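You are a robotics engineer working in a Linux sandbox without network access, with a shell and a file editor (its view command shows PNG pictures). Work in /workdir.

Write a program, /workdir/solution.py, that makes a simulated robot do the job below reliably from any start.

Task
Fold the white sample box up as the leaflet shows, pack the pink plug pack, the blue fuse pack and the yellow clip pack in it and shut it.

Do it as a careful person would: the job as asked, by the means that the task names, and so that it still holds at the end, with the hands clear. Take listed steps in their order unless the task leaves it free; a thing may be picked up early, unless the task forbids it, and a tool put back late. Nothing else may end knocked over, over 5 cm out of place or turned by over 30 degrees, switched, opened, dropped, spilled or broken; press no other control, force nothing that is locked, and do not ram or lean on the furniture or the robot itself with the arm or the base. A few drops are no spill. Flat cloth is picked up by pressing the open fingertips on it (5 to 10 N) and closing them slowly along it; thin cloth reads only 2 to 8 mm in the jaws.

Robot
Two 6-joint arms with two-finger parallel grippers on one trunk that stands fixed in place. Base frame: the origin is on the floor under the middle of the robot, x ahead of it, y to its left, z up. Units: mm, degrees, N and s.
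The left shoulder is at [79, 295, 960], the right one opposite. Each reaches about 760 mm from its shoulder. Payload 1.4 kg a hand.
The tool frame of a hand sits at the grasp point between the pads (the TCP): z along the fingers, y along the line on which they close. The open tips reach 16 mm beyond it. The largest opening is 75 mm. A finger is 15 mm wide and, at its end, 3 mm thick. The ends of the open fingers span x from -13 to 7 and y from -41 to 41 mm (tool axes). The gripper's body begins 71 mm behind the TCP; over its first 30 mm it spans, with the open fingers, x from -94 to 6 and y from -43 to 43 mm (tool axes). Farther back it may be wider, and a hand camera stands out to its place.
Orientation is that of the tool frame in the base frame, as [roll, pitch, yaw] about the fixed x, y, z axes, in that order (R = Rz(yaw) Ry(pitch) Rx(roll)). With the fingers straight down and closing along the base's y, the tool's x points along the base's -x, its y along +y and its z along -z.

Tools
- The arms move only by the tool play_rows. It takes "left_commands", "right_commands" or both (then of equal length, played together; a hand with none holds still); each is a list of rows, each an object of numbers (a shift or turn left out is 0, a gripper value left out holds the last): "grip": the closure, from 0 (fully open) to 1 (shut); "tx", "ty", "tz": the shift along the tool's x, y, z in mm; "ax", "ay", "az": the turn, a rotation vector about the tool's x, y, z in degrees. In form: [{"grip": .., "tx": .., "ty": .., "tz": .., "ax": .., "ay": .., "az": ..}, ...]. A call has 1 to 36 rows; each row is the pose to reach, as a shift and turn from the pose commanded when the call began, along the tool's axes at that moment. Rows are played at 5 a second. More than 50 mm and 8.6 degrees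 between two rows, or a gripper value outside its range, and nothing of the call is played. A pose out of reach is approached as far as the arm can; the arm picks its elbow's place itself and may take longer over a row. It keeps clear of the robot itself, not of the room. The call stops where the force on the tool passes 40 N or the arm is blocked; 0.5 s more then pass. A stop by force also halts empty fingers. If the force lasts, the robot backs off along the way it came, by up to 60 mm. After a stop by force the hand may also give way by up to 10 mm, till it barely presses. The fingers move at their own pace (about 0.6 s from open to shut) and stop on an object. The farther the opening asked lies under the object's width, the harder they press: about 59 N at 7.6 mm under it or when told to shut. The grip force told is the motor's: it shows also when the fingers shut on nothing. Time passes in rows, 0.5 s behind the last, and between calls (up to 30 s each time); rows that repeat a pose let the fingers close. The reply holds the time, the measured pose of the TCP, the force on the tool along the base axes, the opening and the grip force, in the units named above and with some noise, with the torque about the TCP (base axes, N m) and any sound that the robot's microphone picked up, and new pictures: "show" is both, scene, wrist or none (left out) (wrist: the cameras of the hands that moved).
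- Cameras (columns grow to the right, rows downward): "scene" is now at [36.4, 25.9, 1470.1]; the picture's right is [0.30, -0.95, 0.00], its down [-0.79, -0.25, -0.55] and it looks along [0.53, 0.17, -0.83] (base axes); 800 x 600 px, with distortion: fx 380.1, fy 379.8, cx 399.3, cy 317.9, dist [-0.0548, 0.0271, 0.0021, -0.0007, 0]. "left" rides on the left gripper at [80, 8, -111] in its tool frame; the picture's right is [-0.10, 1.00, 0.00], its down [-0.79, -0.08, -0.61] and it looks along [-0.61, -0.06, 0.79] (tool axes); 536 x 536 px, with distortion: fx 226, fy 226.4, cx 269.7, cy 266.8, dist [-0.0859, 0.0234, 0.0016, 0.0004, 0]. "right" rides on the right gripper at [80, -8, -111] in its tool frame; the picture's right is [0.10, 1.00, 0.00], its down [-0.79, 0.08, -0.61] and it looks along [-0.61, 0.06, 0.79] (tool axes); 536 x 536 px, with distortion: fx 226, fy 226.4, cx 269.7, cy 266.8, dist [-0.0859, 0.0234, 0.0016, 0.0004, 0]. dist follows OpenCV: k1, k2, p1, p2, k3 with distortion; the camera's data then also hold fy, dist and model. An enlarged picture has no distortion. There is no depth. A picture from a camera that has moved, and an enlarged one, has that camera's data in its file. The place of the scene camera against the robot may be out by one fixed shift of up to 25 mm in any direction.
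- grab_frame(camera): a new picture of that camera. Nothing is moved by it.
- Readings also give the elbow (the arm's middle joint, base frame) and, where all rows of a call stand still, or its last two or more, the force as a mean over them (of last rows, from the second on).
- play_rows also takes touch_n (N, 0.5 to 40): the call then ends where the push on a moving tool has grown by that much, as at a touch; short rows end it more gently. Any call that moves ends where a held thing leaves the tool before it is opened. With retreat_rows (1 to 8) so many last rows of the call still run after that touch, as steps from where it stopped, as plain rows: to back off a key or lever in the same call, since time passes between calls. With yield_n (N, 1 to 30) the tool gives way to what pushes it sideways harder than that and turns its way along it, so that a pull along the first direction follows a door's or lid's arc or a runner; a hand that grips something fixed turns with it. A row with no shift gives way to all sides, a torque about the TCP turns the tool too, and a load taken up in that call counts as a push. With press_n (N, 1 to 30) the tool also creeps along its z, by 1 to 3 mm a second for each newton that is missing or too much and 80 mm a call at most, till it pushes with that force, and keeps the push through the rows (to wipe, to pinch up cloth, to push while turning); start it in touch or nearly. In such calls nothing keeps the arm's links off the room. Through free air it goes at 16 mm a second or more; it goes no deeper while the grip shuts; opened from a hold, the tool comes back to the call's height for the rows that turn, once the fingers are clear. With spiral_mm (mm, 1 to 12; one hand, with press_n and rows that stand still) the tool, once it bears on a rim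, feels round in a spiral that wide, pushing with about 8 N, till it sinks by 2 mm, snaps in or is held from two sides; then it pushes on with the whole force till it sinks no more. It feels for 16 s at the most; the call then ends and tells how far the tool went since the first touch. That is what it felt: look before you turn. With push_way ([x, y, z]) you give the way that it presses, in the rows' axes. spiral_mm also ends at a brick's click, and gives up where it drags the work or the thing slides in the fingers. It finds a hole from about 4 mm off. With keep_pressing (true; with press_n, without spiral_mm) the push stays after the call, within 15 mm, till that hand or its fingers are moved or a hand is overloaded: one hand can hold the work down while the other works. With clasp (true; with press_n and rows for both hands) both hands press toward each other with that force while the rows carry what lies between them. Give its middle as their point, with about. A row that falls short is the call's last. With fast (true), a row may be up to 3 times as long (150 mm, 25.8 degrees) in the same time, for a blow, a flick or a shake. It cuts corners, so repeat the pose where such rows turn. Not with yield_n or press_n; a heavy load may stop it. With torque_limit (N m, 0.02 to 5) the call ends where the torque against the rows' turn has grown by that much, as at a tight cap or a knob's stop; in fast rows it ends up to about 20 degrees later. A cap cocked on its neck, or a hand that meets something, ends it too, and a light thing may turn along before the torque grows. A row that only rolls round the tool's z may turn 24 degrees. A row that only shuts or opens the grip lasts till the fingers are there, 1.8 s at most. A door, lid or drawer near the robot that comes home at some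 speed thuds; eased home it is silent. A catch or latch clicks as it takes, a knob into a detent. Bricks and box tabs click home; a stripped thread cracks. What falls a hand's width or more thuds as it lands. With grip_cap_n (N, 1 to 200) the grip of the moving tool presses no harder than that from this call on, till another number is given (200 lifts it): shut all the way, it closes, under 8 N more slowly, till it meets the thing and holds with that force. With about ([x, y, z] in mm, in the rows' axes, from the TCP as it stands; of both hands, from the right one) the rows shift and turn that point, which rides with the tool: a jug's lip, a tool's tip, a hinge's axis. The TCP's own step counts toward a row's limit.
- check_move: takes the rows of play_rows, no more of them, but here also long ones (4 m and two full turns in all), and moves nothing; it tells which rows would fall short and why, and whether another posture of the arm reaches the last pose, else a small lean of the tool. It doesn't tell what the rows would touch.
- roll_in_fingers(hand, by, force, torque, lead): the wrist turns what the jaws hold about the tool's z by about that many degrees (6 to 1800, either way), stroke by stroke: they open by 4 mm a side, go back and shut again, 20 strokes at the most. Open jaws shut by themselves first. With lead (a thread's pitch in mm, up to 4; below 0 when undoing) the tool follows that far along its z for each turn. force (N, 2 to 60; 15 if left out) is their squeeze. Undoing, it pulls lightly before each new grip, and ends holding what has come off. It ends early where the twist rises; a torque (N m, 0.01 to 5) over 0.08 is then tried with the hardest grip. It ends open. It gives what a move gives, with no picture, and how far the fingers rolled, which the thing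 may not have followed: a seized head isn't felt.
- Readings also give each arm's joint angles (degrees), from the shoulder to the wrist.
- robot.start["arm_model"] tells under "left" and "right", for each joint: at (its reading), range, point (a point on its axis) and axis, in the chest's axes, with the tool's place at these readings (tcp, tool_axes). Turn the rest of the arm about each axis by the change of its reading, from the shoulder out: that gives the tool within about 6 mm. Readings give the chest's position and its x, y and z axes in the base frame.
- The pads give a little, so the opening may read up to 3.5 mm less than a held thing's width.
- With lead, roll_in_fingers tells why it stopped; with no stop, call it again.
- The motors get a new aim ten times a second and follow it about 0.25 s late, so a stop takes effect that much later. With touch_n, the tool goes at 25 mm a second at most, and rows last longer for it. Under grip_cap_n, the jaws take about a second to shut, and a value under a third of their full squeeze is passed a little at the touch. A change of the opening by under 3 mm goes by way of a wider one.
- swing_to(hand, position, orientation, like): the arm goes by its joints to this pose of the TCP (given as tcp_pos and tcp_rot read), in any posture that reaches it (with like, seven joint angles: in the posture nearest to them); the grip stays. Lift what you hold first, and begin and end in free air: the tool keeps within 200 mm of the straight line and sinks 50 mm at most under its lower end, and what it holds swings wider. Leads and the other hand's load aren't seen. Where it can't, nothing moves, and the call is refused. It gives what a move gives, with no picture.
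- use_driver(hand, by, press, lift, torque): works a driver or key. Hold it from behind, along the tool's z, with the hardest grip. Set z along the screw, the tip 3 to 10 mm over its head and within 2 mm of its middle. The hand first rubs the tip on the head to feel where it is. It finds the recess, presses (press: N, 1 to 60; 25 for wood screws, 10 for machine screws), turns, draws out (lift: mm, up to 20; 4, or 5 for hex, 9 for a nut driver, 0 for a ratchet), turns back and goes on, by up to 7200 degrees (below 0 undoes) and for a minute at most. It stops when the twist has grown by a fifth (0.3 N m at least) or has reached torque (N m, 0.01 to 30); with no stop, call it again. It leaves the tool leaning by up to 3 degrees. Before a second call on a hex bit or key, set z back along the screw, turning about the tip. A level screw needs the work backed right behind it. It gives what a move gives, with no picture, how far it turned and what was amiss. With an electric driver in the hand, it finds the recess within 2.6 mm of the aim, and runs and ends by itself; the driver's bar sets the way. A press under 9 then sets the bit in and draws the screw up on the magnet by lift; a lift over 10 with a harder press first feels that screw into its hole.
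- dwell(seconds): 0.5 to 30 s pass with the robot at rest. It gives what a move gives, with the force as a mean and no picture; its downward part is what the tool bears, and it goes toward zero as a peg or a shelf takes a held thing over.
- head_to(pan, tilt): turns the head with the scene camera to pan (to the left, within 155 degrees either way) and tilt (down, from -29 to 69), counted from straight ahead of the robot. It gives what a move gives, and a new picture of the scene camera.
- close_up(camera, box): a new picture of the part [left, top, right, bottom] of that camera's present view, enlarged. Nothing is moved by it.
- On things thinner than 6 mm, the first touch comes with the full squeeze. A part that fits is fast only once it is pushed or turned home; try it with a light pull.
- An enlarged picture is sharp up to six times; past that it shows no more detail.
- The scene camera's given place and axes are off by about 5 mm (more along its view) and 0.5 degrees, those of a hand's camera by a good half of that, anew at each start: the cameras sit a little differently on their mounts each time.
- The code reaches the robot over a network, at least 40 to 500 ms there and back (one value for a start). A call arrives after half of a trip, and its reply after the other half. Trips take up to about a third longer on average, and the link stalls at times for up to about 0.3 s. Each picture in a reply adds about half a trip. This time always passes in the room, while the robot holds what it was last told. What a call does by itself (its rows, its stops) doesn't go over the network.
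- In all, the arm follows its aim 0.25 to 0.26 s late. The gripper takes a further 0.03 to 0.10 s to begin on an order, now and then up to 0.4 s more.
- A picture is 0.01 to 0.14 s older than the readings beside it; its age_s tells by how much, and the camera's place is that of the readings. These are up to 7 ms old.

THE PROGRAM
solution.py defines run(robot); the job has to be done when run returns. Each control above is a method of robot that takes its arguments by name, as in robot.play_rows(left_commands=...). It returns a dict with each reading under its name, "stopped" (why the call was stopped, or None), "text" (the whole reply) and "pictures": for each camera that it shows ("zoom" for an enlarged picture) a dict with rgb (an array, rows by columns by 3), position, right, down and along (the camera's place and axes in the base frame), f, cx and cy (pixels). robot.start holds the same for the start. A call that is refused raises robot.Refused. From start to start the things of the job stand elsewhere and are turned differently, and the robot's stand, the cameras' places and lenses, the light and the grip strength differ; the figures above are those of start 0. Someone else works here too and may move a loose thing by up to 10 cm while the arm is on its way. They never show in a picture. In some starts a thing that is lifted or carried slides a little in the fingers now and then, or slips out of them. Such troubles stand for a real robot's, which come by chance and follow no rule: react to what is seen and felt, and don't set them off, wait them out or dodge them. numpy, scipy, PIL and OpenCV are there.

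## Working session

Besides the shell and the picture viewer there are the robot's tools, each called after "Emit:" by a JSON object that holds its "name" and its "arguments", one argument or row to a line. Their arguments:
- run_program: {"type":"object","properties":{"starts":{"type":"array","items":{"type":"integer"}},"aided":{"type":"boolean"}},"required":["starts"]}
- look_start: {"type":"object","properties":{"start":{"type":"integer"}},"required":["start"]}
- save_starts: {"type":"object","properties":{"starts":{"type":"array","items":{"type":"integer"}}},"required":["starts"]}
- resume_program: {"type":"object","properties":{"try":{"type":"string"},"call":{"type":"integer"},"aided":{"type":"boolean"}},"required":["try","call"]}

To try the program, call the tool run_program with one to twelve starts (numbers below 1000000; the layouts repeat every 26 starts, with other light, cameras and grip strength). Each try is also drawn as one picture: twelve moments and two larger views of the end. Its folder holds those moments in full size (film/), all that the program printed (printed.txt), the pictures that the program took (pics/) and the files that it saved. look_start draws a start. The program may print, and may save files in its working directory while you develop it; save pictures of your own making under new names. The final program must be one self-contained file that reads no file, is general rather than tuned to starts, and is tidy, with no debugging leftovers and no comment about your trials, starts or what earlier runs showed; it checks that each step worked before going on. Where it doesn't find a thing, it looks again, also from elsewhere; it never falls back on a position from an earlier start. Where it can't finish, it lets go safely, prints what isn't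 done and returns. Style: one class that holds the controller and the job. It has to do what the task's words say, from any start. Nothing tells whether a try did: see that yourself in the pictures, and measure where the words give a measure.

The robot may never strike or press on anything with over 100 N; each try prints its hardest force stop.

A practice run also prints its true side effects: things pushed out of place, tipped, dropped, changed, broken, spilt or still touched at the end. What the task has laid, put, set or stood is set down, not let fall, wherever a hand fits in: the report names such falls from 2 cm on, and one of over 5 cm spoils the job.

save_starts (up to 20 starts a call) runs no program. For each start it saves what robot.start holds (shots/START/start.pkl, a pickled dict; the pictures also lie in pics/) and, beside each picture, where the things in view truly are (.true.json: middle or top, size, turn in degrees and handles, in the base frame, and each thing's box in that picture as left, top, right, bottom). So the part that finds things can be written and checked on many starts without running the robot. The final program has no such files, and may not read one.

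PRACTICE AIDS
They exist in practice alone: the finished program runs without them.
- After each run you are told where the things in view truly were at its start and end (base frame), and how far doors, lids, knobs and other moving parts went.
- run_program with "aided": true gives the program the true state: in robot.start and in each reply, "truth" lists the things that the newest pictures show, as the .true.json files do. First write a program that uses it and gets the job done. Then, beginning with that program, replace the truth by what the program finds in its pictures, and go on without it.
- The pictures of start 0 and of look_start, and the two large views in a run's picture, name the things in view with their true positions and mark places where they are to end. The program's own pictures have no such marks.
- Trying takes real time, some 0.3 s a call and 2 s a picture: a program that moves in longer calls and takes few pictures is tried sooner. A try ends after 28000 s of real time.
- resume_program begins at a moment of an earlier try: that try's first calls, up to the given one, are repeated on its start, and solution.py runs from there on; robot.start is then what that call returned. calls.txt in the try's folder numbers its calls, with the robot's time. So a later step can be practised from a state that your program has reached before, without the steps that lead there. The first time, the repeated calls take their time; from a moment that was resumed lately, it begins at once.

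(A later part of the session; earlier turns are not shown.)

View /tmp/v.png

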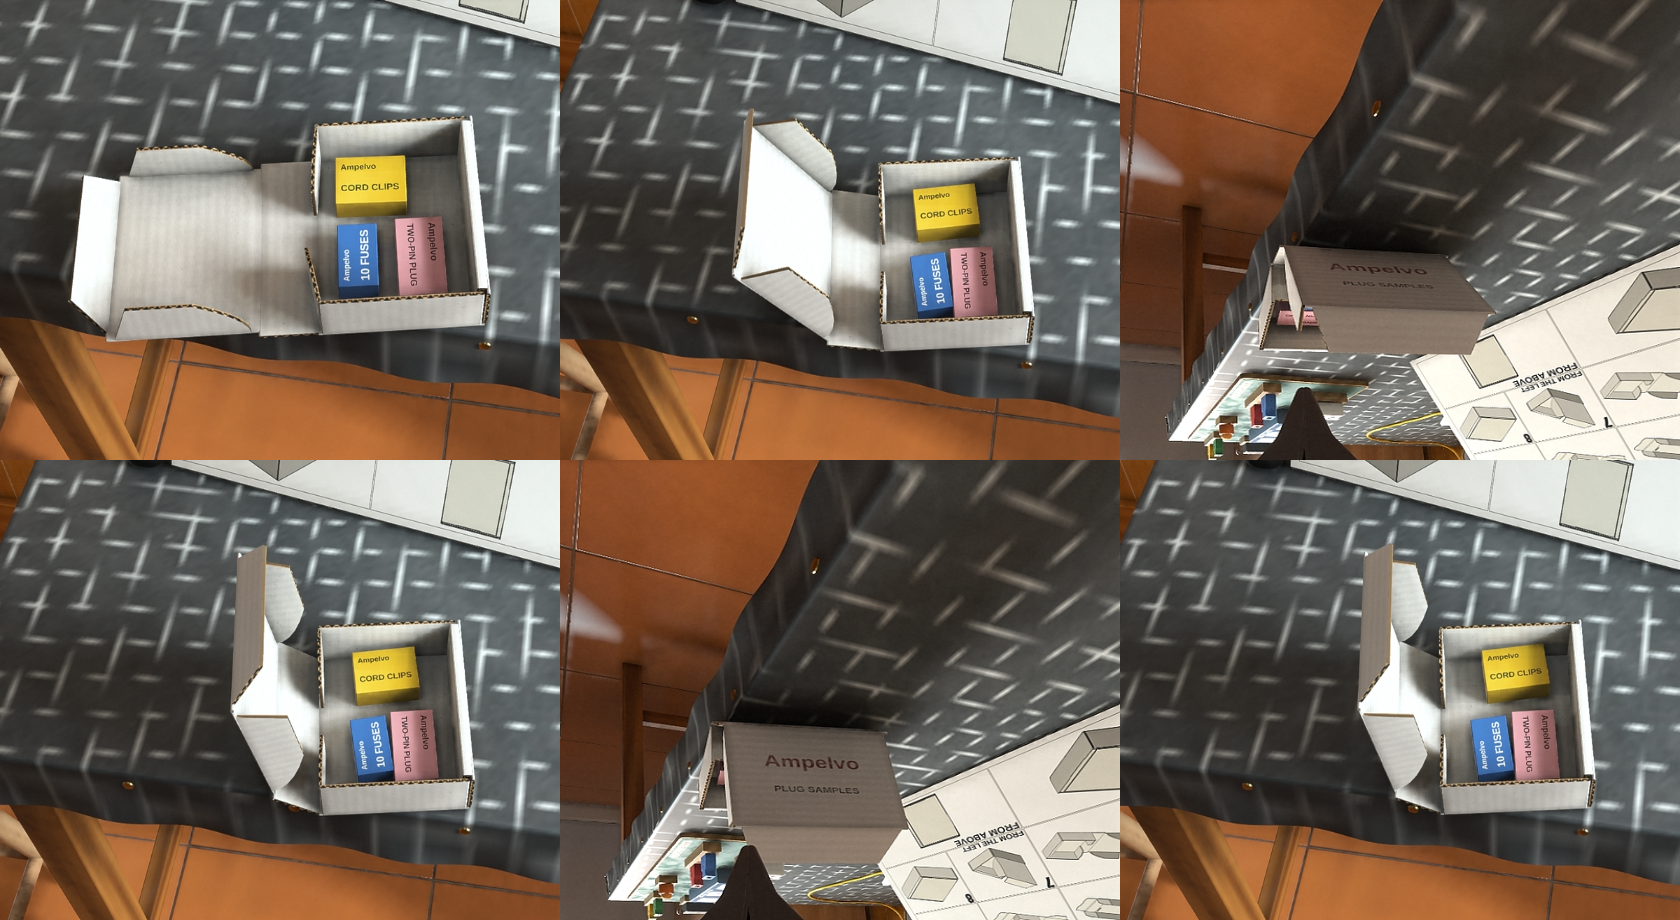

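```bash
cd /workdir; ls; wc -l src/*; cat src/00_head*
```

```text
a_.py
b
ba.pkl
ba.py
ba2.py
build.py
cal2.py
core.py
dev.py
dry.py
dry2.py
ed.py
exp
ff.py
fg.py
final_080.py
final_081.py
final_082.py
fr.py
fy.py
fz.py
gf.py
k.py
kin.py
lg
lk.py
log.txt
mont.py
off.py
pics
pk.py
pl.py
po.py
pv.py
rect.py
replay.py
rp.py
runs
shots
solution.py
sq
sqz.py
src
src_ctx10
src_ctx11
src_ctx12
src_ctx13
src_ctx14
src_ctx15
src_ctx16
src_ctx17
src_ctx18
src_ctx6
src_ctx7
src_ctx9
st.py
start0
stiff.py
tf
tl
top.py
tr
tw.py
vt.py
vt2.py
vt3.py
vt4.py
vt5.py
vt6.py
vt7.py
vt8.py
wg.py
wh.py
wm
   302 src/00_head.py
   166 src/10_arm.py
   131 src/15_room.py
   287 src/20_see.py
   219 src/25_look.py
    71 src/30_hold.py
    95 src/35_shift.py
   127 src/40_fold.py
    94 src/45_ears.py
   174 src/50_front.py
   228 src/60_packs.py
    81 src/70_lid.py
    42 src/80_job.py
   162 src/90_dev.py
  2179 total
"""Fold the white sample box, pack the three packs in it and shut it.

Frames: "base" is the robot's; "table" lies in the table top where the flat blank was first seen; "box" rides
on the underside of the box's floor, with y toward the lid and z up. Units are mm, degrees and N.
"""
from functools import cache
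from itertools import product

import cv2
import numpy as np
from numpy.linalg import inv, norm
from scipy.ndimage import map_coordinates
from scipy.optimize import least_squares
from scipy.spatial.distance import cdist
from scipy.spatial.transform import Rotation

HANDS = ("left", "right")

# The arm's links, and its joints' ranges from the shoulder to the wrist.
SHOULDER_OUT, UPPER_ARM, FOREARM, ELBOW_BEND, WRIST_LINK = 20.0, 264.0, 252.2, 13.76, 74.0
WRIST_TO_TCP = np.array([44.0, 0.0, 166.3])
JOINT_LOW = np.array([-140.0, -88.0, 26.0, -88.0, -88.0, -118.0])
JOINT_HIGH = np.array([140.0, 118.0, 175.0, 88.0, 88.0, 118.0])
JOINT_STIFFNESS = np.array([70.0, 70.0, 45.0, 12.5, 10.5, 10.5])  # N m / rad
JOINT_LAG = np.array([0.16, 0.32, 0.28, 0.24, 0.3, 0.27])  # by which friction keeps a joint short of its aim
MOST_GIVE = 102.0  # a call that ends with the hand much farther than this from its aim counts as blocked
PASSING_GIVE = 160.0
MOST_ROWS = 36
ELBOW_STEPS = (9.0, 18.0)  # a row's most for a stretched and for a bent elbow; faster, its friction reads as a force
DOWN = np.diag([-1.0, 1.0, -1.0])
TRUNK_FRONT, TRUNK_TOP = 168.0, 875.0
LEAFLET_LEAN, TABLE_SIDE = 28.0, 80.0
FULL_OPENING = 75.0
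TIP = 16.0  # how far the fingertips reach beyond the TCP
OPEN_TIPS = np.array([[6.5, -38.9, 15.5], [6.5, 38.9, 15.5]])  # their corners that the hand's camera sees
FINGER_BACK = (-22.0, 0.0, 0.0)  # a point between the fingers' slanted backs

# The blank: each panel's parent, a point on its crease, the crease's axis, and its outline when flat.
CARD = 3.0
CREASE_MOMENT = 1.55  # N mm that bend one mm of crease
PANELS = {
    "floor": (None, (0, 0), (1, 0), [(-71.5, -61.5), (71.5, -61.5), (71.5, 61.5), (-71.5, 61.5)]),
    "front": ("floor", (0, -61.5), (-1, 0), [(-72.8, -61.5), (-72.8, -104.6), (72.8, -104.6), (72.8, -61.5)]),
    "rim": ("front", (0, -104.6), (-1, 0), [(-68.7, -104.6), (-68.7, -111.3), (68.7, -111.3), (68.7, -104.6)]),
    "inner": ("rim", (0, -111.3), (-1, 0),
              [(-68.7, -111.3), (-66, -151.1), (-56.7, -151.1), (-54.7, -154), (-23.7, -154), (-21.7, -151.1),
               (21.7, -151.1), (23.7, -154), (54.7, -154), (56.7, -151.1), (66, -151.1), (68.7, -111.3)]),
    "back": ("floor", (0, 61.5), (1, 0), [(71.5, 61.5), (71.5, 104.7), (-71.5, 104.7), (-71.5, 61.5)]),
    "lid": ("back", (0, 104.7), (1, 0), [(67, 104.7), (67, 217.6), (-67, 217.6), (-67, 104.7)]),
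    "flap": ("lid", (0, 217.6), (1, 0), [(62.3, 217.6), (50.7, 252), (-50.7, 252), (-62.3, 217.6)]),
}
for _side, _s in (("far", 1), ("near", -1)):
    for _name, _parent, _point, _axis, _outline in (
            ("side", "floor", (71.5, 0), (0, -1), [(71.5, -58.2), (114.5, -58.2), (114.5, 58.2), (71.5, 58.2)]),
            ("front ear", _side + " side", (94, -58.2), (-1, 0),
             [(75.6, -58.2), (75.6, -113), (103, -113), (112.6, -93), (112.6, -58.2)]),
            ("back ear", _side + " side", (94, 58.2), (1, 0),
             [(112.6, 58.2), (112.6, 88), (103, 108.4), (75.6, 108.4), (75.6, 58.2)]),
            ("wing", "lid", (67, 161), (0, -1),
             [(67, 111), (74, 112.7), (80, 116.8), (87, 123.7), (94, 134.7), (102, 149), (102, 197.2), (67, 210.2)])):
        PANELS[_side + " " + _name] = (_parent, (_s * _point[0], _point[1]), (_axis[0], _s * _axis[1]),
                                       [(_s * x, y) for x, y in _outline][::_s])
MOST_BEND = {"front": 91, "rim": 92, "back": 91, "lid": 98, "near side": 92, "far side": 92}
SLOTS = [[(x, -56.5), (x, -52), (x + 37, -52), (x + 37, -56.5)] for x in (-57.5, 20.5)]

# The packs: each one's size, and two mixes of red, green and blue that are both large for its colour alone.
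PACKS = {"pink plug pack": ((62, 36, 19), [(2, -2, 0), (0, -5, 6)]),
         "blue fuse pack": ((50, 30, 18), [(-1, 0, 1), (0, -2, 2)]),
         "yellow clip pack": ((55, 40, 19), [(0, 0.8, -0.8), (-2, 3, 0)])}
# The part of the floor that the lid's wings and flap leave free, and where the packs go from its middle, each with its
# turn and leeway; mirrored will do as well.
STOWAGE, STOWAGE_MIDDLE = [(-63.5, -43), (63.5, -43), (63.5, 56), (-63.5, 56)], 3.5
BERTHS = {"pink plug pack": (25, 21.5, 0, (5, 7)), "blue fuse pack": (26, -25.5, 0, (9, 8)),
          "yellow clip pack": (-35, -11.5, 90, (6, 9))}
CROWDED_BEYOND, CROWD_HEIGHT = 320.0, 75.0  # this far before the blank's floor, other things stand among the packs
CORNERS = np.array(list(product((-1, 1), repeat=3)))

# How light things look; two that are only one step apart may look alike.
CUT, BACKGROUND, STEEP, LEVEL = range(4)

# Pinching a panel: its width and the places along its crease that suit; the forces down, inward and of the grip.
PINCHES = {"near side": (43, (0, 22, -22, 45, -45)), "far side": (43, (0, 22, -22, 45, -45)),
           "near wing": (35, (-10, 3, -27)), "far wing": (35, (10, -3, 27)),
           "flap": (34.4, (0, 20, -20, 38, -38)), "rim": (46.5, (0,))}
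PINCH_PUSH, PINCH_PULL, PINCH_GRIP = 22.0, 10.0, 15.0
TILTS = (0, 15, -15, 30, -30)
EAR_SWEEPS = {"far back ear": 153.0, "near back ear": 147.0, "far front ear": 138.0, "near front ear": 138.0}

# Strokes across a crease: the inner fingertip's place (outward, up), the inward roll, the opening, the push (inward,
# down), how near the hand has to come, and how many seconds it stays.
LOOSELY = 99.0


def by_outer_tip(out, up, roll, opening, *others):
    return out - opening * np.cos(np.radians(roll)), up - opening * np.sin(np.radians(roll)), roll, opening, *others


def by_flap(back, rise, flap, off, opening, *others):
    """A row with the outer fingertip some way off the flap, at some angles of the back wall, the lid's rise and the flap."""
    tip = np.exp(1j * np.radians([90, back, 180 - rise, 180 - rise + flap])) @ [1.5, 43.2, 112.9, 21.5 - (1.5 + off) * 1j]
    return by_outer_tip(-123 - tip.real, tip.imag, rise - 65, opening, *others)


# The front wall: feeling for the table; getting under the wall's end and lifting it; standing the wall up by that end and
# tucking the end in or, if it is bent far already, taking it between the fingers; squeezing the two walls together;
# pulling the inner one down into the slots.
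FEEL_TABLE = [(108, 25, -45, 0, 0, 0, LOOSELY, 0), (101, 10, -45, 0, 0, 0, 3, 0), (101, 0, -45, 0, 0, 2, LOOSELY, 0)]
WEDGE = [(99, 3.7, -45, 0, 0, 0, 1.7, 0), (81, 4.2, -45, 0, 1, 0, 6, 0), (66, 20, -45, 0, 2.5, -1.5, 12, 0),
         (56, 38, -42, 0, 3, -1.5, 10, 0), (46, 50, -38, 0, 2, -1.5, 10, 0), (31, 61, -34, 0, 2, -1, 10, 0),
         (14, 68, -30, 0, 2, 0, 10, 0), (-4, 68, -28, 0, 2.5, 1, 6, 1), (20, 68, -30, 0, 0, 0, LOOSELY, 0),
         (64, 62, -35, 0, 0, 0, LOOSELY, 0)]
STAND_WALL = [(70, 44.5, -35, 0, 0, 0, LOOSELY, 0), (42, 44.5, -35, 0, 0, 0, 3, 0), (29.5, 51, -34, 10, 1, 0, 8, 0),
              (15.5, 56.5, -29, 18, 1.5, 0, 8, 0), (1.5, 58.5, -24, 24, 2.5, 0.5, 9, 0)]
AT_RIM, RIM_LEVER, RIM_PUSH = (2.8, 43.5, -22, 24, 0, 0, LOOSELY, 0), 15.0, 17.5
KEEP_OVER = [by_outer_tip(6, 39, -20, 24, 2.3, 9, LOOSELY, 1)]
TUCK = [by_outer_tip(*row) for row in (
    (4, 43, -22, 24, 4, 1.5, LOOSELY, 1.4), (4, 38, -24, 23, 3.5, 8, LOOSELY, 0.6), (3.5, 33, -25, 22, 3, 10, LOOSELY, 1),
    (3.5, 28, -20, 23, 2.5, 10, LOOSELY, 6), (3.5, 19, 0, 28.2, 1.5, 7, LOOSELY, 6), (3.5, 6, 0, 28.2, 1, 4, 4, 0.6))]
FORK = [by_outer_tip(*row) for row in (
    (85, 50, -48, 20, 0, 0, LOOSELY, 0), (58, 20, -50, 20, 0, 0, 3, 0), (40, 27, -50, 20, 1, 0, 8, 0),
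    (25, 33, -50, 20, 1.5, 0, 9, 0), (14, 35, -50, 20, 2.5, 0, 9, 0), (5, 35, -48, 30, 4, 0, 4, 0),
    (3, 36, -35, 30, 5, 0, LOOSELY, 0), (3, 37, -18, 22, 4.5, 2, LOOSELY, 0.6), (3, 36, -14, 22, 3.5, 6, LOOSELY, 0))]
FORK_DOWN = [by_outer_tip(*row) for row in (
    (3, 38, -14, 22, 4.5, 1, LOOSELY, 1.4), (3, 35, 0, 18, 4, 8, LOOSELY, 20), (3.5, 20, 0, 20, 2, 6, LOOSELY, 0.6),
    (3.5, 6, 0, 20, 1, 4, 4, 0.6))]
ASTRIDE = [by_outer_tip(*row) for row in ((10, 66, 0, 40, 0, 0, LOOSELY, 0), (8, 7, 0, 36, 0, 0, 3, 0))]
SQUEEZE = [by_outer_tip(*row) for row in (
    (2.5, 6, 0, 17, 0, 0, LOOSELY, 0.6), (-3, 6, 0, 0, 0, 0, LOOSELY, 1.6), (4, 7, 0, 16, 0, 0, LOOSELY, 0.6),
    (5, 22, 0, 18, 0, 0, 4, 0))]
PULL_DOWN = [(-3, 22, 0, 0, 0, 0, LOOSELY, 1.4), (-3, 16, 0, 0, 0, 12, LOOSELY, 1), (-3, 11, 0, 0, 0, 18, LOOSELY, 1),
             (-3, 7, 0, 0, 0, 25, LOOSELY, 2)]
CLEAR_OF_WALL = 55.0  # an opening in which the half rolled wall cannot jam
LEAVE_WALL = [by_outer_tip(*row) for row in (
    (-3, 7, 0, 0, 0, 12, LOOSELY, 1), (-3, 7, 0, 0, 0, 1, LOOSELY, 0), (10, 9, 0, 32, 0, 0, LOOSELY, 0.6),
    (14, 64, 0, CLEAR_OF_WALL, 0, 0, LOOSELY, 0))]
PRESS_RIM = [(-5, 58, 0, 0, 0, 0, 1.5, 0), (-5, 50, 0, 0, 0, 0, 1.5, 0), (-5, 46, 0, 0, 0, 2, LOOSELY, 0),
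             (-5, 46, 0, 0, 0, 10, LOOSELY, 0.4), (-5, 46, 0, 0, 0, 20, LOOSELY, 1), (-5, 60, 0, 0, 0, 0, LOOSELY, 0)]

# The lid. The right hand tips the box by its front wall, keeps it from sliding, and then takes the lid's corner
# between its fingertips to fold the flap in. The left hand gets under the lid, turns it over, and then backs the box.
CLAMP = [(-17, 62, 0, 27, 0, 0, LOOSELY, 0), (-17, 52, 0, 27, 0, 0, 2.5, 0), (-17, 27, 0, 27, 0, 0, 3, 0),
         (-3.3, 27, 0, 0, 0, 0, LOOSELY, 1)]
TIP_BOX = [(3.4, 31, -14, 0, 0, -1.5, LOOSELY, 0)]
HOLD_BOX = [(-3.3, 27, 0, 0, 0, 0, 2, 0), (-3.3, 27, 0, 0, 0, 12, LOOSELY, 0)]
STOP_FRONT = [by_outer_tip(*row) for row in (
    (-3.3, 27, 0, 0, 1.5, 0, LOOSELY, 0), (2, 27, 0, 24, 1, 0, LOOSELY, 0.6), (2, 40, -5, 28, 1, 0, LOOSELY, 0),
    (2.5, 38, -25, 38, 1.5, 0, LOOSELY, 0), (3.5, 35, -48, 36, 1.5, 0, LOOSELY, 0), (3.5, 35, -48, 22, 1.5, 0, LOOSELY, 0.4))]
TOUCH_FRONT = by_outer_tip(3.5, 35, -48, 22, 0.4, 0, LOOSELY, 0.4)
UNDER_LID = [(188, 44, -45, 0, 0, 0, LOOSELY, 0), (180, 10, -45, 0, 0, 0, 4, 0), (130, 14, -45, 0, 0, 0, 9, 0),
             (122, 45, -45, 0, 0, -1.5, 9, 0)]
LIFT_LID = [(102, 76, -45, 0, 1, -1, 9, 0), (74, 94, -43, 0, 1, -1, 9, 0), (44, 101, -40, 0, 1.5, 0, 9, 0),
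            (10, 102, -40, 0, 2, 0, 6, 0), (-12, 100, -42, 0, 2, 0.5, 6, 2), (50, 94, -42, 0, 0, 0, LOOSELY, 0),
            (88, 70, -45, 0, 0, 0, LOOSELY, 0), (140, 55, -45, 0, 0, 0, LOOSELY, 0)]
UNDER_BACK = [(140, 44, -45, 0, 0, 0, LOOSELY, 0), (80, 14, -45, 0, 0, 0, 6, 0), (28, 14, -45, 0, 0.5, 0, 4, 0),
              (24, 24, -45, 0, 1, -2, LOOSELY, 0)]
LIFT_BACK = [(20, 27, -43, 0, 4, -4, 4, 0), (12, 31, -38, 0, 5, -2, 4, 0), (4, 34, -30, 0, 6, 0, 3, 6),
             (40, 22, -45, 0, 0, 0, LOOSELY, 0), (140, 40, -45, 0, 0, 0, LOOSELY, 0)]
TURN_LID = [(165, 55, -45, 0, 0, 0, LOOSELY, 0), (112, 58, -45, 0, 0, 0, LOOSELY, 0), (88, 92, -43, 0, 0.5, 0, 9, 0),
            (54, 116, -40, 0, 1, 0, 9, 0), (6, 127, -40, 0, 1.5, 0, 9, 0), (-28, 124, -42, 0, 2, 1, 6, 0),
            (-54, 112, -34, 0, 1.5, 1.5, 9, 0), (-70, 92, -28, 0, 1, 2, 3.5, 0)]
STOP_BACK = [(-62, 112, -28, 0, 0, 0, LOOSELY, 0), (30, 100, -12, 0, 0, 0, LOOSELY, 0), (30, 8, -8, 0, 0, 0, 3, 0),
             (12, 4, -8, 0, 0, 0, 2, 0), (12, -2, -8, 0, 0, 3, LOOSELY, 0), (12, 0, -8, 0, 0, 15, LOOSELY, 0)]
TAKE_FLAP = [by_outer_tip(34, 50, -48, 22, 0, 0, LOOSELY, 0), (30, 110, -45, 22, 0, 0, LOOSELY, 0),
             by_flap(91, 32, 58, 22, 34, 0, 0, LOOSELY, 0), by_flap(91, 32, 58, 9, 34, 0, 0, 2, 0),
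             by_flap(91, 32, 64, 0, 34, 1.3, 2.2, LOOSELY, 0)]
FOLD_FLAP = [by_flap(89, 31, 74, 0, 34, 2.2, 2.5, 3, 0), by_flap(86, 28, 87, 0, 30.5, 3.2, 2.6, 3, 0),
             by_flap(86, 25, 98, 0, 27, 4, 2.6, 2.5, 0), by_flap(86, 21, 107, 0, 27, 4.8, 2.4, 2, 0),
             by_flap(86, 17, 107, 0, 27, 4.8, 2.2, 2.5, 0), by_flap(86, 13.5, 104, 0, 27, 4.4, 2, 3, 0)]
PRESS_LID = [by_outer_tip(*row) for row in (
    (-9, 48, -38, 30.5, 1, 2, LOOSELY, 0), (-6.5, 47, -25, 34, 0, 2.5, 3, 0), (-6.5, 46.5, -10, 34, 0, 4, LOOSELY, 0),
    (-6.5, 46, -2.5, 34, 0, 9, LOOSELY, 3))]
LEAVE_LID = [by_outer_tip(*row) for row in ((-6.5, 46, -2.5, 34, 0, 0, LOOSELY, 0), (-6.5, 75, 0, 34, 0, 0, LOOSELY, 0))]

# Who works at which crease and which way round; the rows and the spots on the table that a step needs room for.
AT_FRONT, AT_BACK = ("right", "front", 1), ("left", "back", -1)
STRADDLES = {"front": ({AT_FRONT: [WEDGE[0], STAND_WALL[-1], FORK[1], TUCK[-1], PRESS_RIM[0]]},
                       [(0, -140, 5), (0, -165, 5), (0, -182, 20), (0, 25, 0)]),
             "lid": ({AT_FRONT: [CLAMP[0], TAKE_FLAP[1], TAKE_FLAP[2], FOLD_FLAP[-1], LEAVE_LID[-1]],
                      AT_BACK: [UNDER_LID[0], TURN_LID[4], TURN_LID[-1], STOP_BACK[1], STOP_BACK[-1]]}, [(0, 75, 0)])}


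class Stuck(Exception):
    """A step that could not be done."""


class Astray(Stuck):
    """An attempt that was broken off; it may be made again after a new look."""


def other(hand):
    return HANDS[hand == "left"]


def turn(axis, angles):
    """The rotation about x, y or z by an angle, or by each of many."""
    k, angles = "xyz".index(axis), np.radians(angles)
    i, j = (k + 1) % 3, (k + 2) % 3
    matrix = np.zeros(np.shape(angles) + (3, 3))
    matrix[..., k, k], matrix[..., i, i], matrix[..., j, j] = 1.0, np.cos(angles), np.cos(angles)
    matrix[..., j, i], matrix[..., i, j] = np.sin(angles), -np.sin(angles)
    return matrix


def pose(position=(0, 0, 0), rotation=np.eye(3)):
    position, rotation = np.asarray(position, float), np.asarray(rotation, float)
    matrix = np.zeros(np.broadcast_shapes(position.shape[:-1], rotation.shape[:-2]) + (4, 4))
    matrix[..., :3, :3], matrix[..., :3, 3], matrix[..., 3, 3] = rotation, position, 1.0
    return matrix


def from_step(step):
    """The pose of a shift and a rotation vector."""
    step = np.array(step, float)
    return pose(step[..., :3], Rotation.from_rotvec(step[..., 3:], degrees=True).as_matrix())


def to_step(matrix):
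    return np.concatenate([matrix[..., :3, 3], Rotation.from_matrix(matrix[..., :3, :3]).as_rotvec(degrees=True)], -1)


def placed(points, rotation, point_in_tool):
    """The tool poses that bring a point of the tool to given points."""
    return pose(np.asarray(points, float) - (rotation @ np.asarray(point_in_tool, float)[..., None])[..., 0], rotation)


def apply(matrix, points):
    return np.asarray(points, float) @ matrix[:3, :3].T + matrix[:3, 3]


def unit(vectors):
    vectors = np.asarray(vectors, float)
    return vectors / np.maximum(norm(vectors, axis=-1, keepdims=True), 1e-9)


def moved_by(matrices, points):
    """Some points, as each of many poses moves them."""
    return np.asarray(points, float) @ np.swapaxes(matrices[..., :3, :3], -1, -2) + matrices[..., None, :3, 3]


def borders(outline):
    """The lines (a, b, c) around an outline's convex hull, with ax + by + c below zero inside."""
    corners = cv2.convexHull(np.float32(outline)[:, :2].copy())[:, 0].astype(float)
    normals = unit(np.roll(corners, -1, 0) - corners)[:, ::-1] * [1, -1]
    return np.c_[normals, -(corners * normals).sum(1)]


def outside(outline, points):
    """How far points lie outside an outline's convex hull, seen from above."""
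    lines = borders(outline)
    return (points[..., :2] @ lines[:, :2].T + lines[:, 2]).max(-1)


def apart(one, other):
    """How unlike two poses are, with a degree weighed like a millimetre."""
    return norm(to_step(inv(one) @ other))


# Out of the scene camera's view; from there the left hand's camera sees the box from its end.
PARKED = {"left": pose([320, 400, 1000], turn("z", -64) @ turn("y", -40) @ DOWN),
          "right": pose([230, -430, 1000], turn("z", 42) @ DOWN)}


class BoxJob:
    """The controller and the job."""

    def __init__(self, robot):
        self.robot = robot
        self.reading = robot.start
        chest = np.array(robot.start["chest position"])
        self.shoulder = {h: chest + [*robot.start["arm_model"][h]["point"][0][:2], 0.0] for h in HANDS}
        self.command = {h: self.read_pose(h) for h in HANDS}
        self.aimed = {h: self.inverse(h, self.command[h]) for h in HANDS}
        self.lead = {h: np.zeros(6) for h in HANDS}
        self.sag = {h: np.zeros(6) for h in HANDS}
        self.opening = {h: FULL_OPENING for h in HANDS}
        self.holder = None
        self.unsure = set()
        self.joint_error = {h: np.zeros(6) for h in HANDS}
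        self.arm_base = {h: pose() for h in HANDS}
        self.mount = {h: inv(self.read_pose(h)) @ self.camera_pose(robot.start["pictures"][h]) for h in HANDS}
        self.mount_error = {h: np.zeros(6) for h in HANDS}
        self.sightings = {h: [] for h in HANDS}
        self.sighted_at = {}
        self.tip_rays = {h: [] for h in HANDS}
        self.lens = dict(robot.start["pictures"])
        self.scene_base = pose()
        self.table = pose()
        self.box = pose()
        self.leaflet = pose()
        self.angle = dict.fromkeys(PANELS, 0.0)
        self.ground = self.box_points()
        self.packs = {}
        self.set_down = set()
        self.clear = 0.0
        self.clicks = 0
        self.stops = 0
        self.rim_turned = False
        self.rim_drop = 0.0
        self.presses_home = 0
        self.lid_flush = False
        self.setbacks = 0
```

```bash
cd /workdir; cat src/10_* src/15_*
```

```text
    # ---------------------------------------------------------------- the arms

    def read_pose(self, hand):
        roll, pitch, yaw = self.reading[hand + "_tcp_rot"]
        return pose(self.reading[hand + "_tcp_pos"], turn("z", yaw) @ turn("y", pitch) @ turn("x", roll))

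    def forward(self, hand, joints):
        """The tool's pose in the base frame at these joint angles."""
        q = np.radians(joints)
        upper, fore, wrist = q[..., 1], q[..., 1] + q[..., 2] - np.radians(ELBOW_BEND), q[..., 1:4].sum(-1)
        out = SHOULDER_OUT + UPPER_ARM * np.sin(upper) + FOREARM * np.sin(fore) + WRIST_LINK * np.sin(wrist)
        up = UPPER_ARM * np.cos(upper) + FOREARM * np.cos(fore) + WRIST_LINK * np.cos(wrist)
        rotation = (turn("z", joints[..., 0]) @ turn("y", np.degrees(wrist)) @ turn("x", joints[..., 4])
                    @ turn("z", joints[..., 5]))
        centre = self.shoulder[hand] + np.stack([out * np.cos(q[..., 0]), out * np.sin(q[..., 0]), up], -1)
        return pose(centre + rotation @ WRIST_TO_TCP, rotation)

    def inverse(self, hand, poses):
        """The joint angles for poses in the base frame; out of reach, the elbow leaves its range."""
        x, z = poses[..., :3, 0], poses[..., :3, 2]
        centre = poses[..., :3, 3] - poses[..., :3, :3] @ WRIST_TO_TCP - self.shoulder[hand]
        swing = np.arctan2(centre[..., 1], centre[..., 0])
        radial = np.stack([np.cos(swing), np.sin(swing), 0 * swing], -1)
        across = np.cross([0, 0, 1], radial)
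        wrist = np.arctan2((z * radial).sum(-1), z[..., 2]) % (2 * np.pi)
        lean = -np.arcsin(np.clip((z * across).sum(-1), -1, 1))
        unrolled = unit(np.cross(across, z))
        roll = np.arctan2((np.cross(unrolled, x) * z).sum(-1), (unrolled * x).sum(-1))
        out = (centre * radial).sum(-1) - SHOULDER_OUT - WRIST_LINK * np.sin(wrist)
        up = centre[..., 2] - WRIST_LINK * np.cos(wrist)
        stretch = (out ** 2 + up ** 2 - UPPER_ARM ** 2 - FOREARM ** 2) / (2 * UPPER_ARM * FOREARM)
        bend = np.arccos(np.clip(stretch, -1, 1)) - np.arccosh(np.maximum(stretch, 1))
        upper = np.arctan2(out, up) - np.arctan2(FOREARM * np.sin(bend), UPPER_ARM + FOREARM * np.cos(bend))
        elbow = bend + np.radians(ELBOW_BEND)
        return np.degrees(np.stack([swing, upper, elbow, wrist - upper - elbow, lean, roll], -1))

    def true_pose(self, hand, read):
        """Where the tool truly is in the table frame when the motors read this pose."""
        return self.arm_base[hand] @ self.forward(hand, self.inverse(hand, read) + self.joint_error[hand])

    def joints_for(self, hand, poses):
        return self.inverse(hand, inv(self.arm_base[hand]) @ poses) - self.joint_error[hand]

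    @staticmethod
    def within_range(joints, margin):
        """The nearest joint angles that the arm can take; an overstretched arm is drawn in along itself."""
        joints = joints + np.maximum(JOINT_LOW[2] + margin - joints[..., 2:3], 0) * [0, -0.49, 1, -0.51, 0, 0]
        return np.clip(joints, JOINT_LOW + margin, JOINT_HIGH - margin)

    def where(self, hand):
        return self.true_pose(hand, self.read_pose(hand))

    def aim(self, hand):
        return self.arm_base[hand] @ self.forward(hand, self.aimed[hand] + self.joint_error[hand])

    def force(self, hand):
        """The force on the tool along the box's axes."""
        force = self.reading.get(hand + "_mean force") or self.reading[hand + "_wrist_force"]
        return (self.table @ self.box)[:3, :3].T @ force

    def pushing(self, hand, tools, forces, point_in_tool=(0, 0, TIP), most=MOST_GIVE):
        """The poses to ask for so that the soft arm stays at poses and pushes with forces, both in the box frame."""
        frame = inv(self.box) @ self.arm_base[hand]
        joints = self.inverse(hand, inv(frame) @ tools)
        nudged = frame @ self.forward(hand, joints[..., None, :] + np.vstack([np.zeros(6), np.eye(6)]) * 0.01)
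        tips = nudged[..., :3, 3] + (nudged[..., :3, :3] * np.asarray(point_in_tool)[..., None, None, :]).sum(-1)
        levers = (tips[..., 1:, :] - tips[..., :1, :]) / 1000 / np.radians(0.01)
        turns = (levers * np.asarray(forces, float)[..., None, :]).sum(-1) / JOINT_STIFFNESS
        give = 950 * norm((levers * turns[..., None]).sum(-2), axis=-1, keepdims=True)
        return frame @ self.forward(hand, joints + np.degrees(turns) / np.maximum(give / most, 1))

    @staticmethod
    def spread(start, poses, step, angle=7.0):
        """Poses along straight lines through the given ones, at most a row apart."""
        rows = []
        for goal in poses:
            whole = to_step(inv(start) @ goal)
            count = max(1, int(np.ceil(max(norm(whole[:3]) / step, norm(whole[3:]) / angle) - 0.05)))
            rows += list(start @ from_step(np.outer(np.arange(1, count + 1) / count, whole)))
            start = goal
        return rows

    def rows_for(self, hand, tools, step, openings):
        """The motor poses and grips of the rows that lead through poses in the box frame.

        The motors are asked for a little more than the aim, against sag and friction; the last aim and lead are
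        returned too.
        """
        rows, grips, last, aimed, lead = [self.command[hand]], [], self.aim(hand), self.aimed[hand], self.lead[hand]
        for tool, width in zip(self.box @ np.array(tools), np.broadcast_to(openings, len(tools))):
            for joints in self.within_range(self.joints_for(hand, np.array(self.spread(last, [tool], step))), 0.5):
                parts = 1 + int(abs(joints - aimed)[2] / np.interp(joints[2], (40, 80), ELBOW_STEPS))
                for change in [(joints - aimed) / parts] * parts:
                    aimed = aimed + change
                    lead = lead + (JOINT_LAG * np.sign(change) - self.sag[hand] - lead) * (1 - np.exp(-abs(change)))
                    rows += self.spread(rows[-1], [self.forward(hand, aimed + lead)], 47.0, 8.1)
            grips, last = grips + [1 - float(width) / FULL_OPENING] * (len(rows) - 1 - len(grips)), tool
        return rows[1:], grips, aimed, lead

    def move(self, hand, tools, step=30.0, opening=None, rest=0, **options):
        """Lead a hand through poses in the box frame, with one opening or one for each; False if it was stopped."""
        rows, grips, aimed, lead = self.rows_for(hand, list(tools) or [inv(self.box) @ self.aim(hand)], step,
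                                                 self.opening[hand] if opening is None else opening)
        rows, grips = np.array(rows + rows[-1:] * rest), grips + grips[-1:] * rest
        self.opening[hand] = (1 - grips[-1]) * FULL_OPENING
        for first in range(0, len(rows), MOST_ROWS):
            steps = to_step(inv(self.command[hand]) @ rows[first:first + MOST_ROWS]).tolist()
            commands = [dict(zip(("tx", "ty", "tz", "ax", "ay", "az"), s), grip=g) for s, g in zip(steps, grips[first:])]
            self.reading = self.robot.play_rows(**{hand + "_commands": commands}, **options)
            self.clicks += self.reading["text"].count("click")
            self.command[hand], self.aimed[hand], self.lead[hand] = rows[first:first + MOST_ROWS][-1], aimed, lead
            for halted in HANDS if self.reading["stopped"] else [hand] * (hand + " hand out of reach" in self.reading["text"]):
                self.commanded(halted, self.read_pose(halted))
                self.unsure.add(halted)
            if self.reading["stopped"]:
                self.stops += 1
                return False
        return True

    def push(self, hand, *course, **options):
        """Move a hand, and break the attempt off if it is stopped."""
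        if not self.move(hand, *course, **options):
            raise Astray("the %s hand was stopped" % hand)

    def wait(self, seconds):
        self.reading = self.robot.dwell(seconds=seconds)

    def commanded(self, hand, command):
        self.command[hand], self.lead[hand] = command, -self.sag[hand]
        self.aimed[hand] = self.inverse(hand, command) + self.sag[hand]

    def swing(self, hand, goal):
        """Go by the joints to a pose in the base frame; False if the arm finds no way."""
        angles = Rotation.from_matrix(goal[:3, :3]).as_euler("xyz", degrees=True)
        try:
            self.reading = self.robot.swing_to(hand=hand, position=goal[:3, 3].tolist(), orientation=angles.tolist())
        except self.robot.Refused:
            return False
        self.commanded(hand, self.read_pose(hand) if self.reading["stopped"] else goal)
        self.unsure.discard(hand)
        return True

    def regain(self, hand):
        """After a stop it isn't known which pose the rows count from; set it anew, a little higher."""
        for _ in range(3):
            joints = self.within_range(self.inverse(hand, pose([0, 0, 10]) @ self.read_pose(hand)), 3)
            if self.swing(hand, self.forward(hand, joints)):
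                return
            self.move(hand, [pose([0, 0, 30]) @ inv(self.box) @ self.where(hand)])

    def tip(self, hand):
        """Where the middle between a hand's fingertips is in the box frame."""
        return apply(inv(self.box) @ self.where(hand), (0, 0, TIP))

    def settle(self, hand, within):
        """In free air, learn how the arm sags, and make up for what the fingertips are still off their aim."""
        for attempt in range(5):
            short = np.clip(self.aimed[hand] - self.inverse(hand, self.read_pose(hand)), -1, 1)
            off = norm(apply(inv(self.box) @ self.aim(hand), (0, 0, TIP)) - self.tip(hand))
            self.sag[hand] = self.sag[hand] - 0.25 * short * (attempt == 0 and hand not in self.unsure)
            if off < within:
                return
            if off > 20 or hand in self.unsure:
                raise Astray("the %s hand did not get to its place" % hand)
            self.lead[hand] = self.lead[hand] + 0.8 * short
            self.move(hand, [])
    # ---------------------------------------------------------------- keeping clear

    @staticmethod
    def finger_balls(opening):
        """Balls (x, y, z, radius in the tool frame) that fill the two fingers."""
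        balls = []
        for back in (1.4, 5, 10, 16, 23, 31, 40, 50, 61, 74):
            radius = np.interp(back, (0, 28, 55, 75), (1.35, 3.3, 8.5, 12))
            edge = np.interp(back, (0, 61, 72), (-6, -66, -92))
            for x in np.linspace(7 - radius, edge + radius, 3 + int(back / 14)):
                balls += [(x, s * (opening / 2 + radius), 16 - back, radius) for s in (-1, 1)]
        return np.array(balls)

    def bulk(self, hand, tools, opening):
        """Centres and radii of balls that fill a hand and its forearm, for tool poses in the box frame."""
        balls = [(x, y, -86, 17) for x in (-79, -56, -32, -9) for y in (-28, 0, 28)]
        balls += [(-44, 0, -115, 31), (-44, 0, -140, 31), (-44, 0, -166, 36), (88, 9 if hand == "left" else -9, -122, 20)]
        balls = np.vstack([self.finger_balls(opening), balls, [(x, 0, -128, 11) for x in range(-5, 70, 17)]])
        centres = moved_by(tools, balls[:, :3])
        q = np.radians(self.inverse(hand, inv(self.arm_base[hand]) @ self.box @ tools))[..., None, :]
        upper, fore, wrist = q[..., 1], q[..., 1] + q[..., 2] - np.radians(ELBOW_BEND), q[..., 1:4].sum(-1)
        along, down, out, radii = np.array([(1, 1, 45, 36), (1, 0.5, 35, 32), (1, 0, 0, 46), (0.8, 0, 0, 46), (0.6, 0, 0, 48),
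                                            (0.4, 0, 0, 52), (0.2, 0, 0, 60), (0, 0, 0, 70)]).T
        reach = (SHOULDER_OUT + UPPER_ARM * np.sin(upper) + along * FOREARM * np.sin(fore)
                 + down * WRIST_LINK * np.sin(wrist) - out * np.cos(wrist))
        up = (UPPER_ARM * np.cos(upper) + along * FOREARM * np.cos(fore)
              + down * WRIST_LINK * np.cos(wrist) + out * np.sin(wrist))
        arm = self.shoulder[hand] + np.stack([reach * np.cos(q[..., 0]), reach * np.sin(q[..., 0]), up], -1)
        return np.concatenate([centres, apply(inv(self.box) @ self.arm_base[hand], arm)], -2), np.r_[balls[:, 3], radii]

    @staticmethod
    def gap(one, other):
        """The least distance between two sets of balls; the first may hold many poses."""
        (a, ra), (b, rb) = one, other
        squares = (a ** 2).sum(-1)[..., None] + (b ** 2).sum(-1) - 2 * a @ b.T
        return (np.sqrt(np.maximum(squares, 0)) - rb - ra[:, None]).min((-1, -2))

    def panel_pose(self, name, angles=None):
        """What takes a panel from the flat blank to its place in the box frame.

        The rim's angle is the mean of its two creases', which give way by turns as it is rolled over.
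        """
        parent, point, axis, _ = PANELS[name]
        if parent is None:
            return pose()
        crease = pose([*point, CARD / 2], turn("z", np.degrees(np.arctan2(axis[1], axis[0]))))
        angle = {**self.angle, **(angles or {})}["rim" if name == "inner" else name]
        angle += {"rim": 1, "inner": -1}.get(name, 0) * np.interp(angle, (0, 15, 33, 57), (0, -5, 17, 0))
        return self.panel_pose(parent, angles) @ crease @ pose(rotation=turn("x", angle)) @ inv(crease)

    def box_points(self, angles=None):
        """Points along the edges of all panels, in the box frame."""
        return np.vstack([apply(self.panel_pose(n, angles), self.rim_points(tuple(p[3]), 8.0)[0]) for n, p in PANELS.items()])

    def pack_gap(self, points, names=PACKS):
        """How far points of the box frame are from the nearest of some packs."""
        gaps = [norm(np.maximum(abs(apply(inv(place) @ self.box, points)) - size / 2, 0), axis=-1)
                for name, (place, size) in self.packs.items() if name in names]
        return np.min(gaps + [np.full(points.shape[:-1], np.inf)], 0)

    def card_gap(self, bulk, names=PANELS, angles=None):
        """The least distance from a hand's balls to some panels."""
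        gaps = []
        for name in names:
            local = apply(inv(self.panel_pose(name, angles)), bulk[0])
            gaps.append(np.hypot(np.maximum(outside(PANELS[name][3], local), 0), local[..., 2] - CARD / 2) - CARD / 2 - bulk[1])
        return np.min(gaps, (0, -1))

    def world_gap(self, bulk):
        """The least distance from a hand's balls to the robot's trunk and to what stands around the box."""
        centres, radii = apply(self.box, bulk[0]), bulk[1]
        base = apply(self.table, centres)
        trunk = np.hypot(np.maximum(base[..., 0] - TRUNK_FRONT, 0), np.maximum(base[..., 2] - TRUNK_TOP, 0))
        clutter = np.interp(norm(centres[..., :2], axis=-1), (150, 160, 290, 300), (0, 20, 20, 65))
        above = np.where(radii > 10, centres[..., 2] - clutter, np.inf)
        behind = -apply(inv(self.leaflet @ pose(rotation=turn("y", LEAFLET_LEAN))), centres)[..., 0]
        return (np.min([trunk, above, behind], 0) - radii).min(-1)

    def other_gap(self, hand, bulk):
        """The least distance from a hand's balls to the other hand, as it stands and as it is aimed."""
        hand = other(hand)
        return np.min([self.gap(bulk, self.bulk(hand, inv(self.box) @ tool, self.opening[hand]))
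                       for tool in (self.where(hand), self.aim(hand))], 0)

    def reach_room(self, hand, tools):
        """How much room the joints have at poses in the box frame, weighed like a distance."""
        joints = self.joints_for(hand, self.box @ tools)
        rooms, bend = 3 * np.minimum(joints - JOINT_LOW, JOINT_HIGH - joints), np.radians(joints[..., 2] - ELBOW_BEND)
        rooms[..., 2] = (UPPER_ARM + FOREARM) / 8 * bend * abs(bend) - 10
        return rooms.min(-1)

    def hand_room(self, hand, tools, opening):
        """How much room a hand has at some poses, in its joints and among what stands around."""
        return np.minimum(self.reach_room(hand, tools) - 3, self.world_gap(self.bulk(hand, tools, opening)))

    def travel(self, hand, goal, opening, within=2.5):
        """Go up, over the box and the other hand, and down to a pose in the box frame."""
        if self.holder == hand:
            self.let_up(hand)
        if hand in self.unsure or norm((self.aim(hand) - self.where(hand))[:3, 3]) > 12:
            self.regain(hand)
        start, frame = inv(self.box) @ self.aim(hand), inv(self.box) @ self.arm_base[hand]
        parked = self.inverse(hand, PARKED[hand]) + self.joint_error[hand]
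        ways, height = [], max(self.box_points()[:, 2].max(), 20) + 55
        for detour in (0.0, 0.3, 0.6, 1.0):
            ends = [pose([0, 0, max(0, height - p[2, 3])]) @ p for p in (start, goal)]
            a, b = self.within_range(self.inverse(hand, inv(frame) @ ends), 2)
            t = np.linspace(0, 1, 2 + int((abs(a - b).max() + detour * abs(a - parked).max()) / 14))[:, None]
            way = frame @ self.forward(hand, a + (b - a) * t + 4 * t * (1 - t) * detour * (parked - (a + b) / 2))
            bulk = self.bulk(hand, way, max(opening, self.opening[hand]))
            gaps = np.min([self.world_gap(bulk), self.other_gap(hand, bulk) - 10, self.card_gap(bulk)], 0)
            ways.append((min(gaps.min(), gaps[0] - 2, gaps[-1] - 2, 15), -detour, list(way)))
        way = max(ways, key=lambda w: w[:2])[2] + [goal]
        self.push(hand, way, 40.0, [self.opening[hand]] + [opening] * (len(way) - 1))
        self.settle(hand, within)

    def park(self, hand):
        if norm(self.command[hand][:3, 3] - PARKED[hand][:3, 3]) > 30:
            self.travel(hand, inv(self.box) @ self.true_pose(hand, PARKED[hand]), self.opening[hand], np.inf)

    def clear_hands(self):
        """Let go of whatever is gripped and park both hands, the holding one last."""
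        for hand in sorted(HANDS, key=lambda h: h == self.holder) * 3:
            width = self.reading[hand + "_gripper_width"]
            try:
                if width > self.opening[hand] + 2:
                    self.move(hand, [], opening=min(width + 12, FULL_OPENING), rest=3)
                self.park(hand)
            except (Astray, self.robot.Refused) as why:
                print("Parking again:", why)
```

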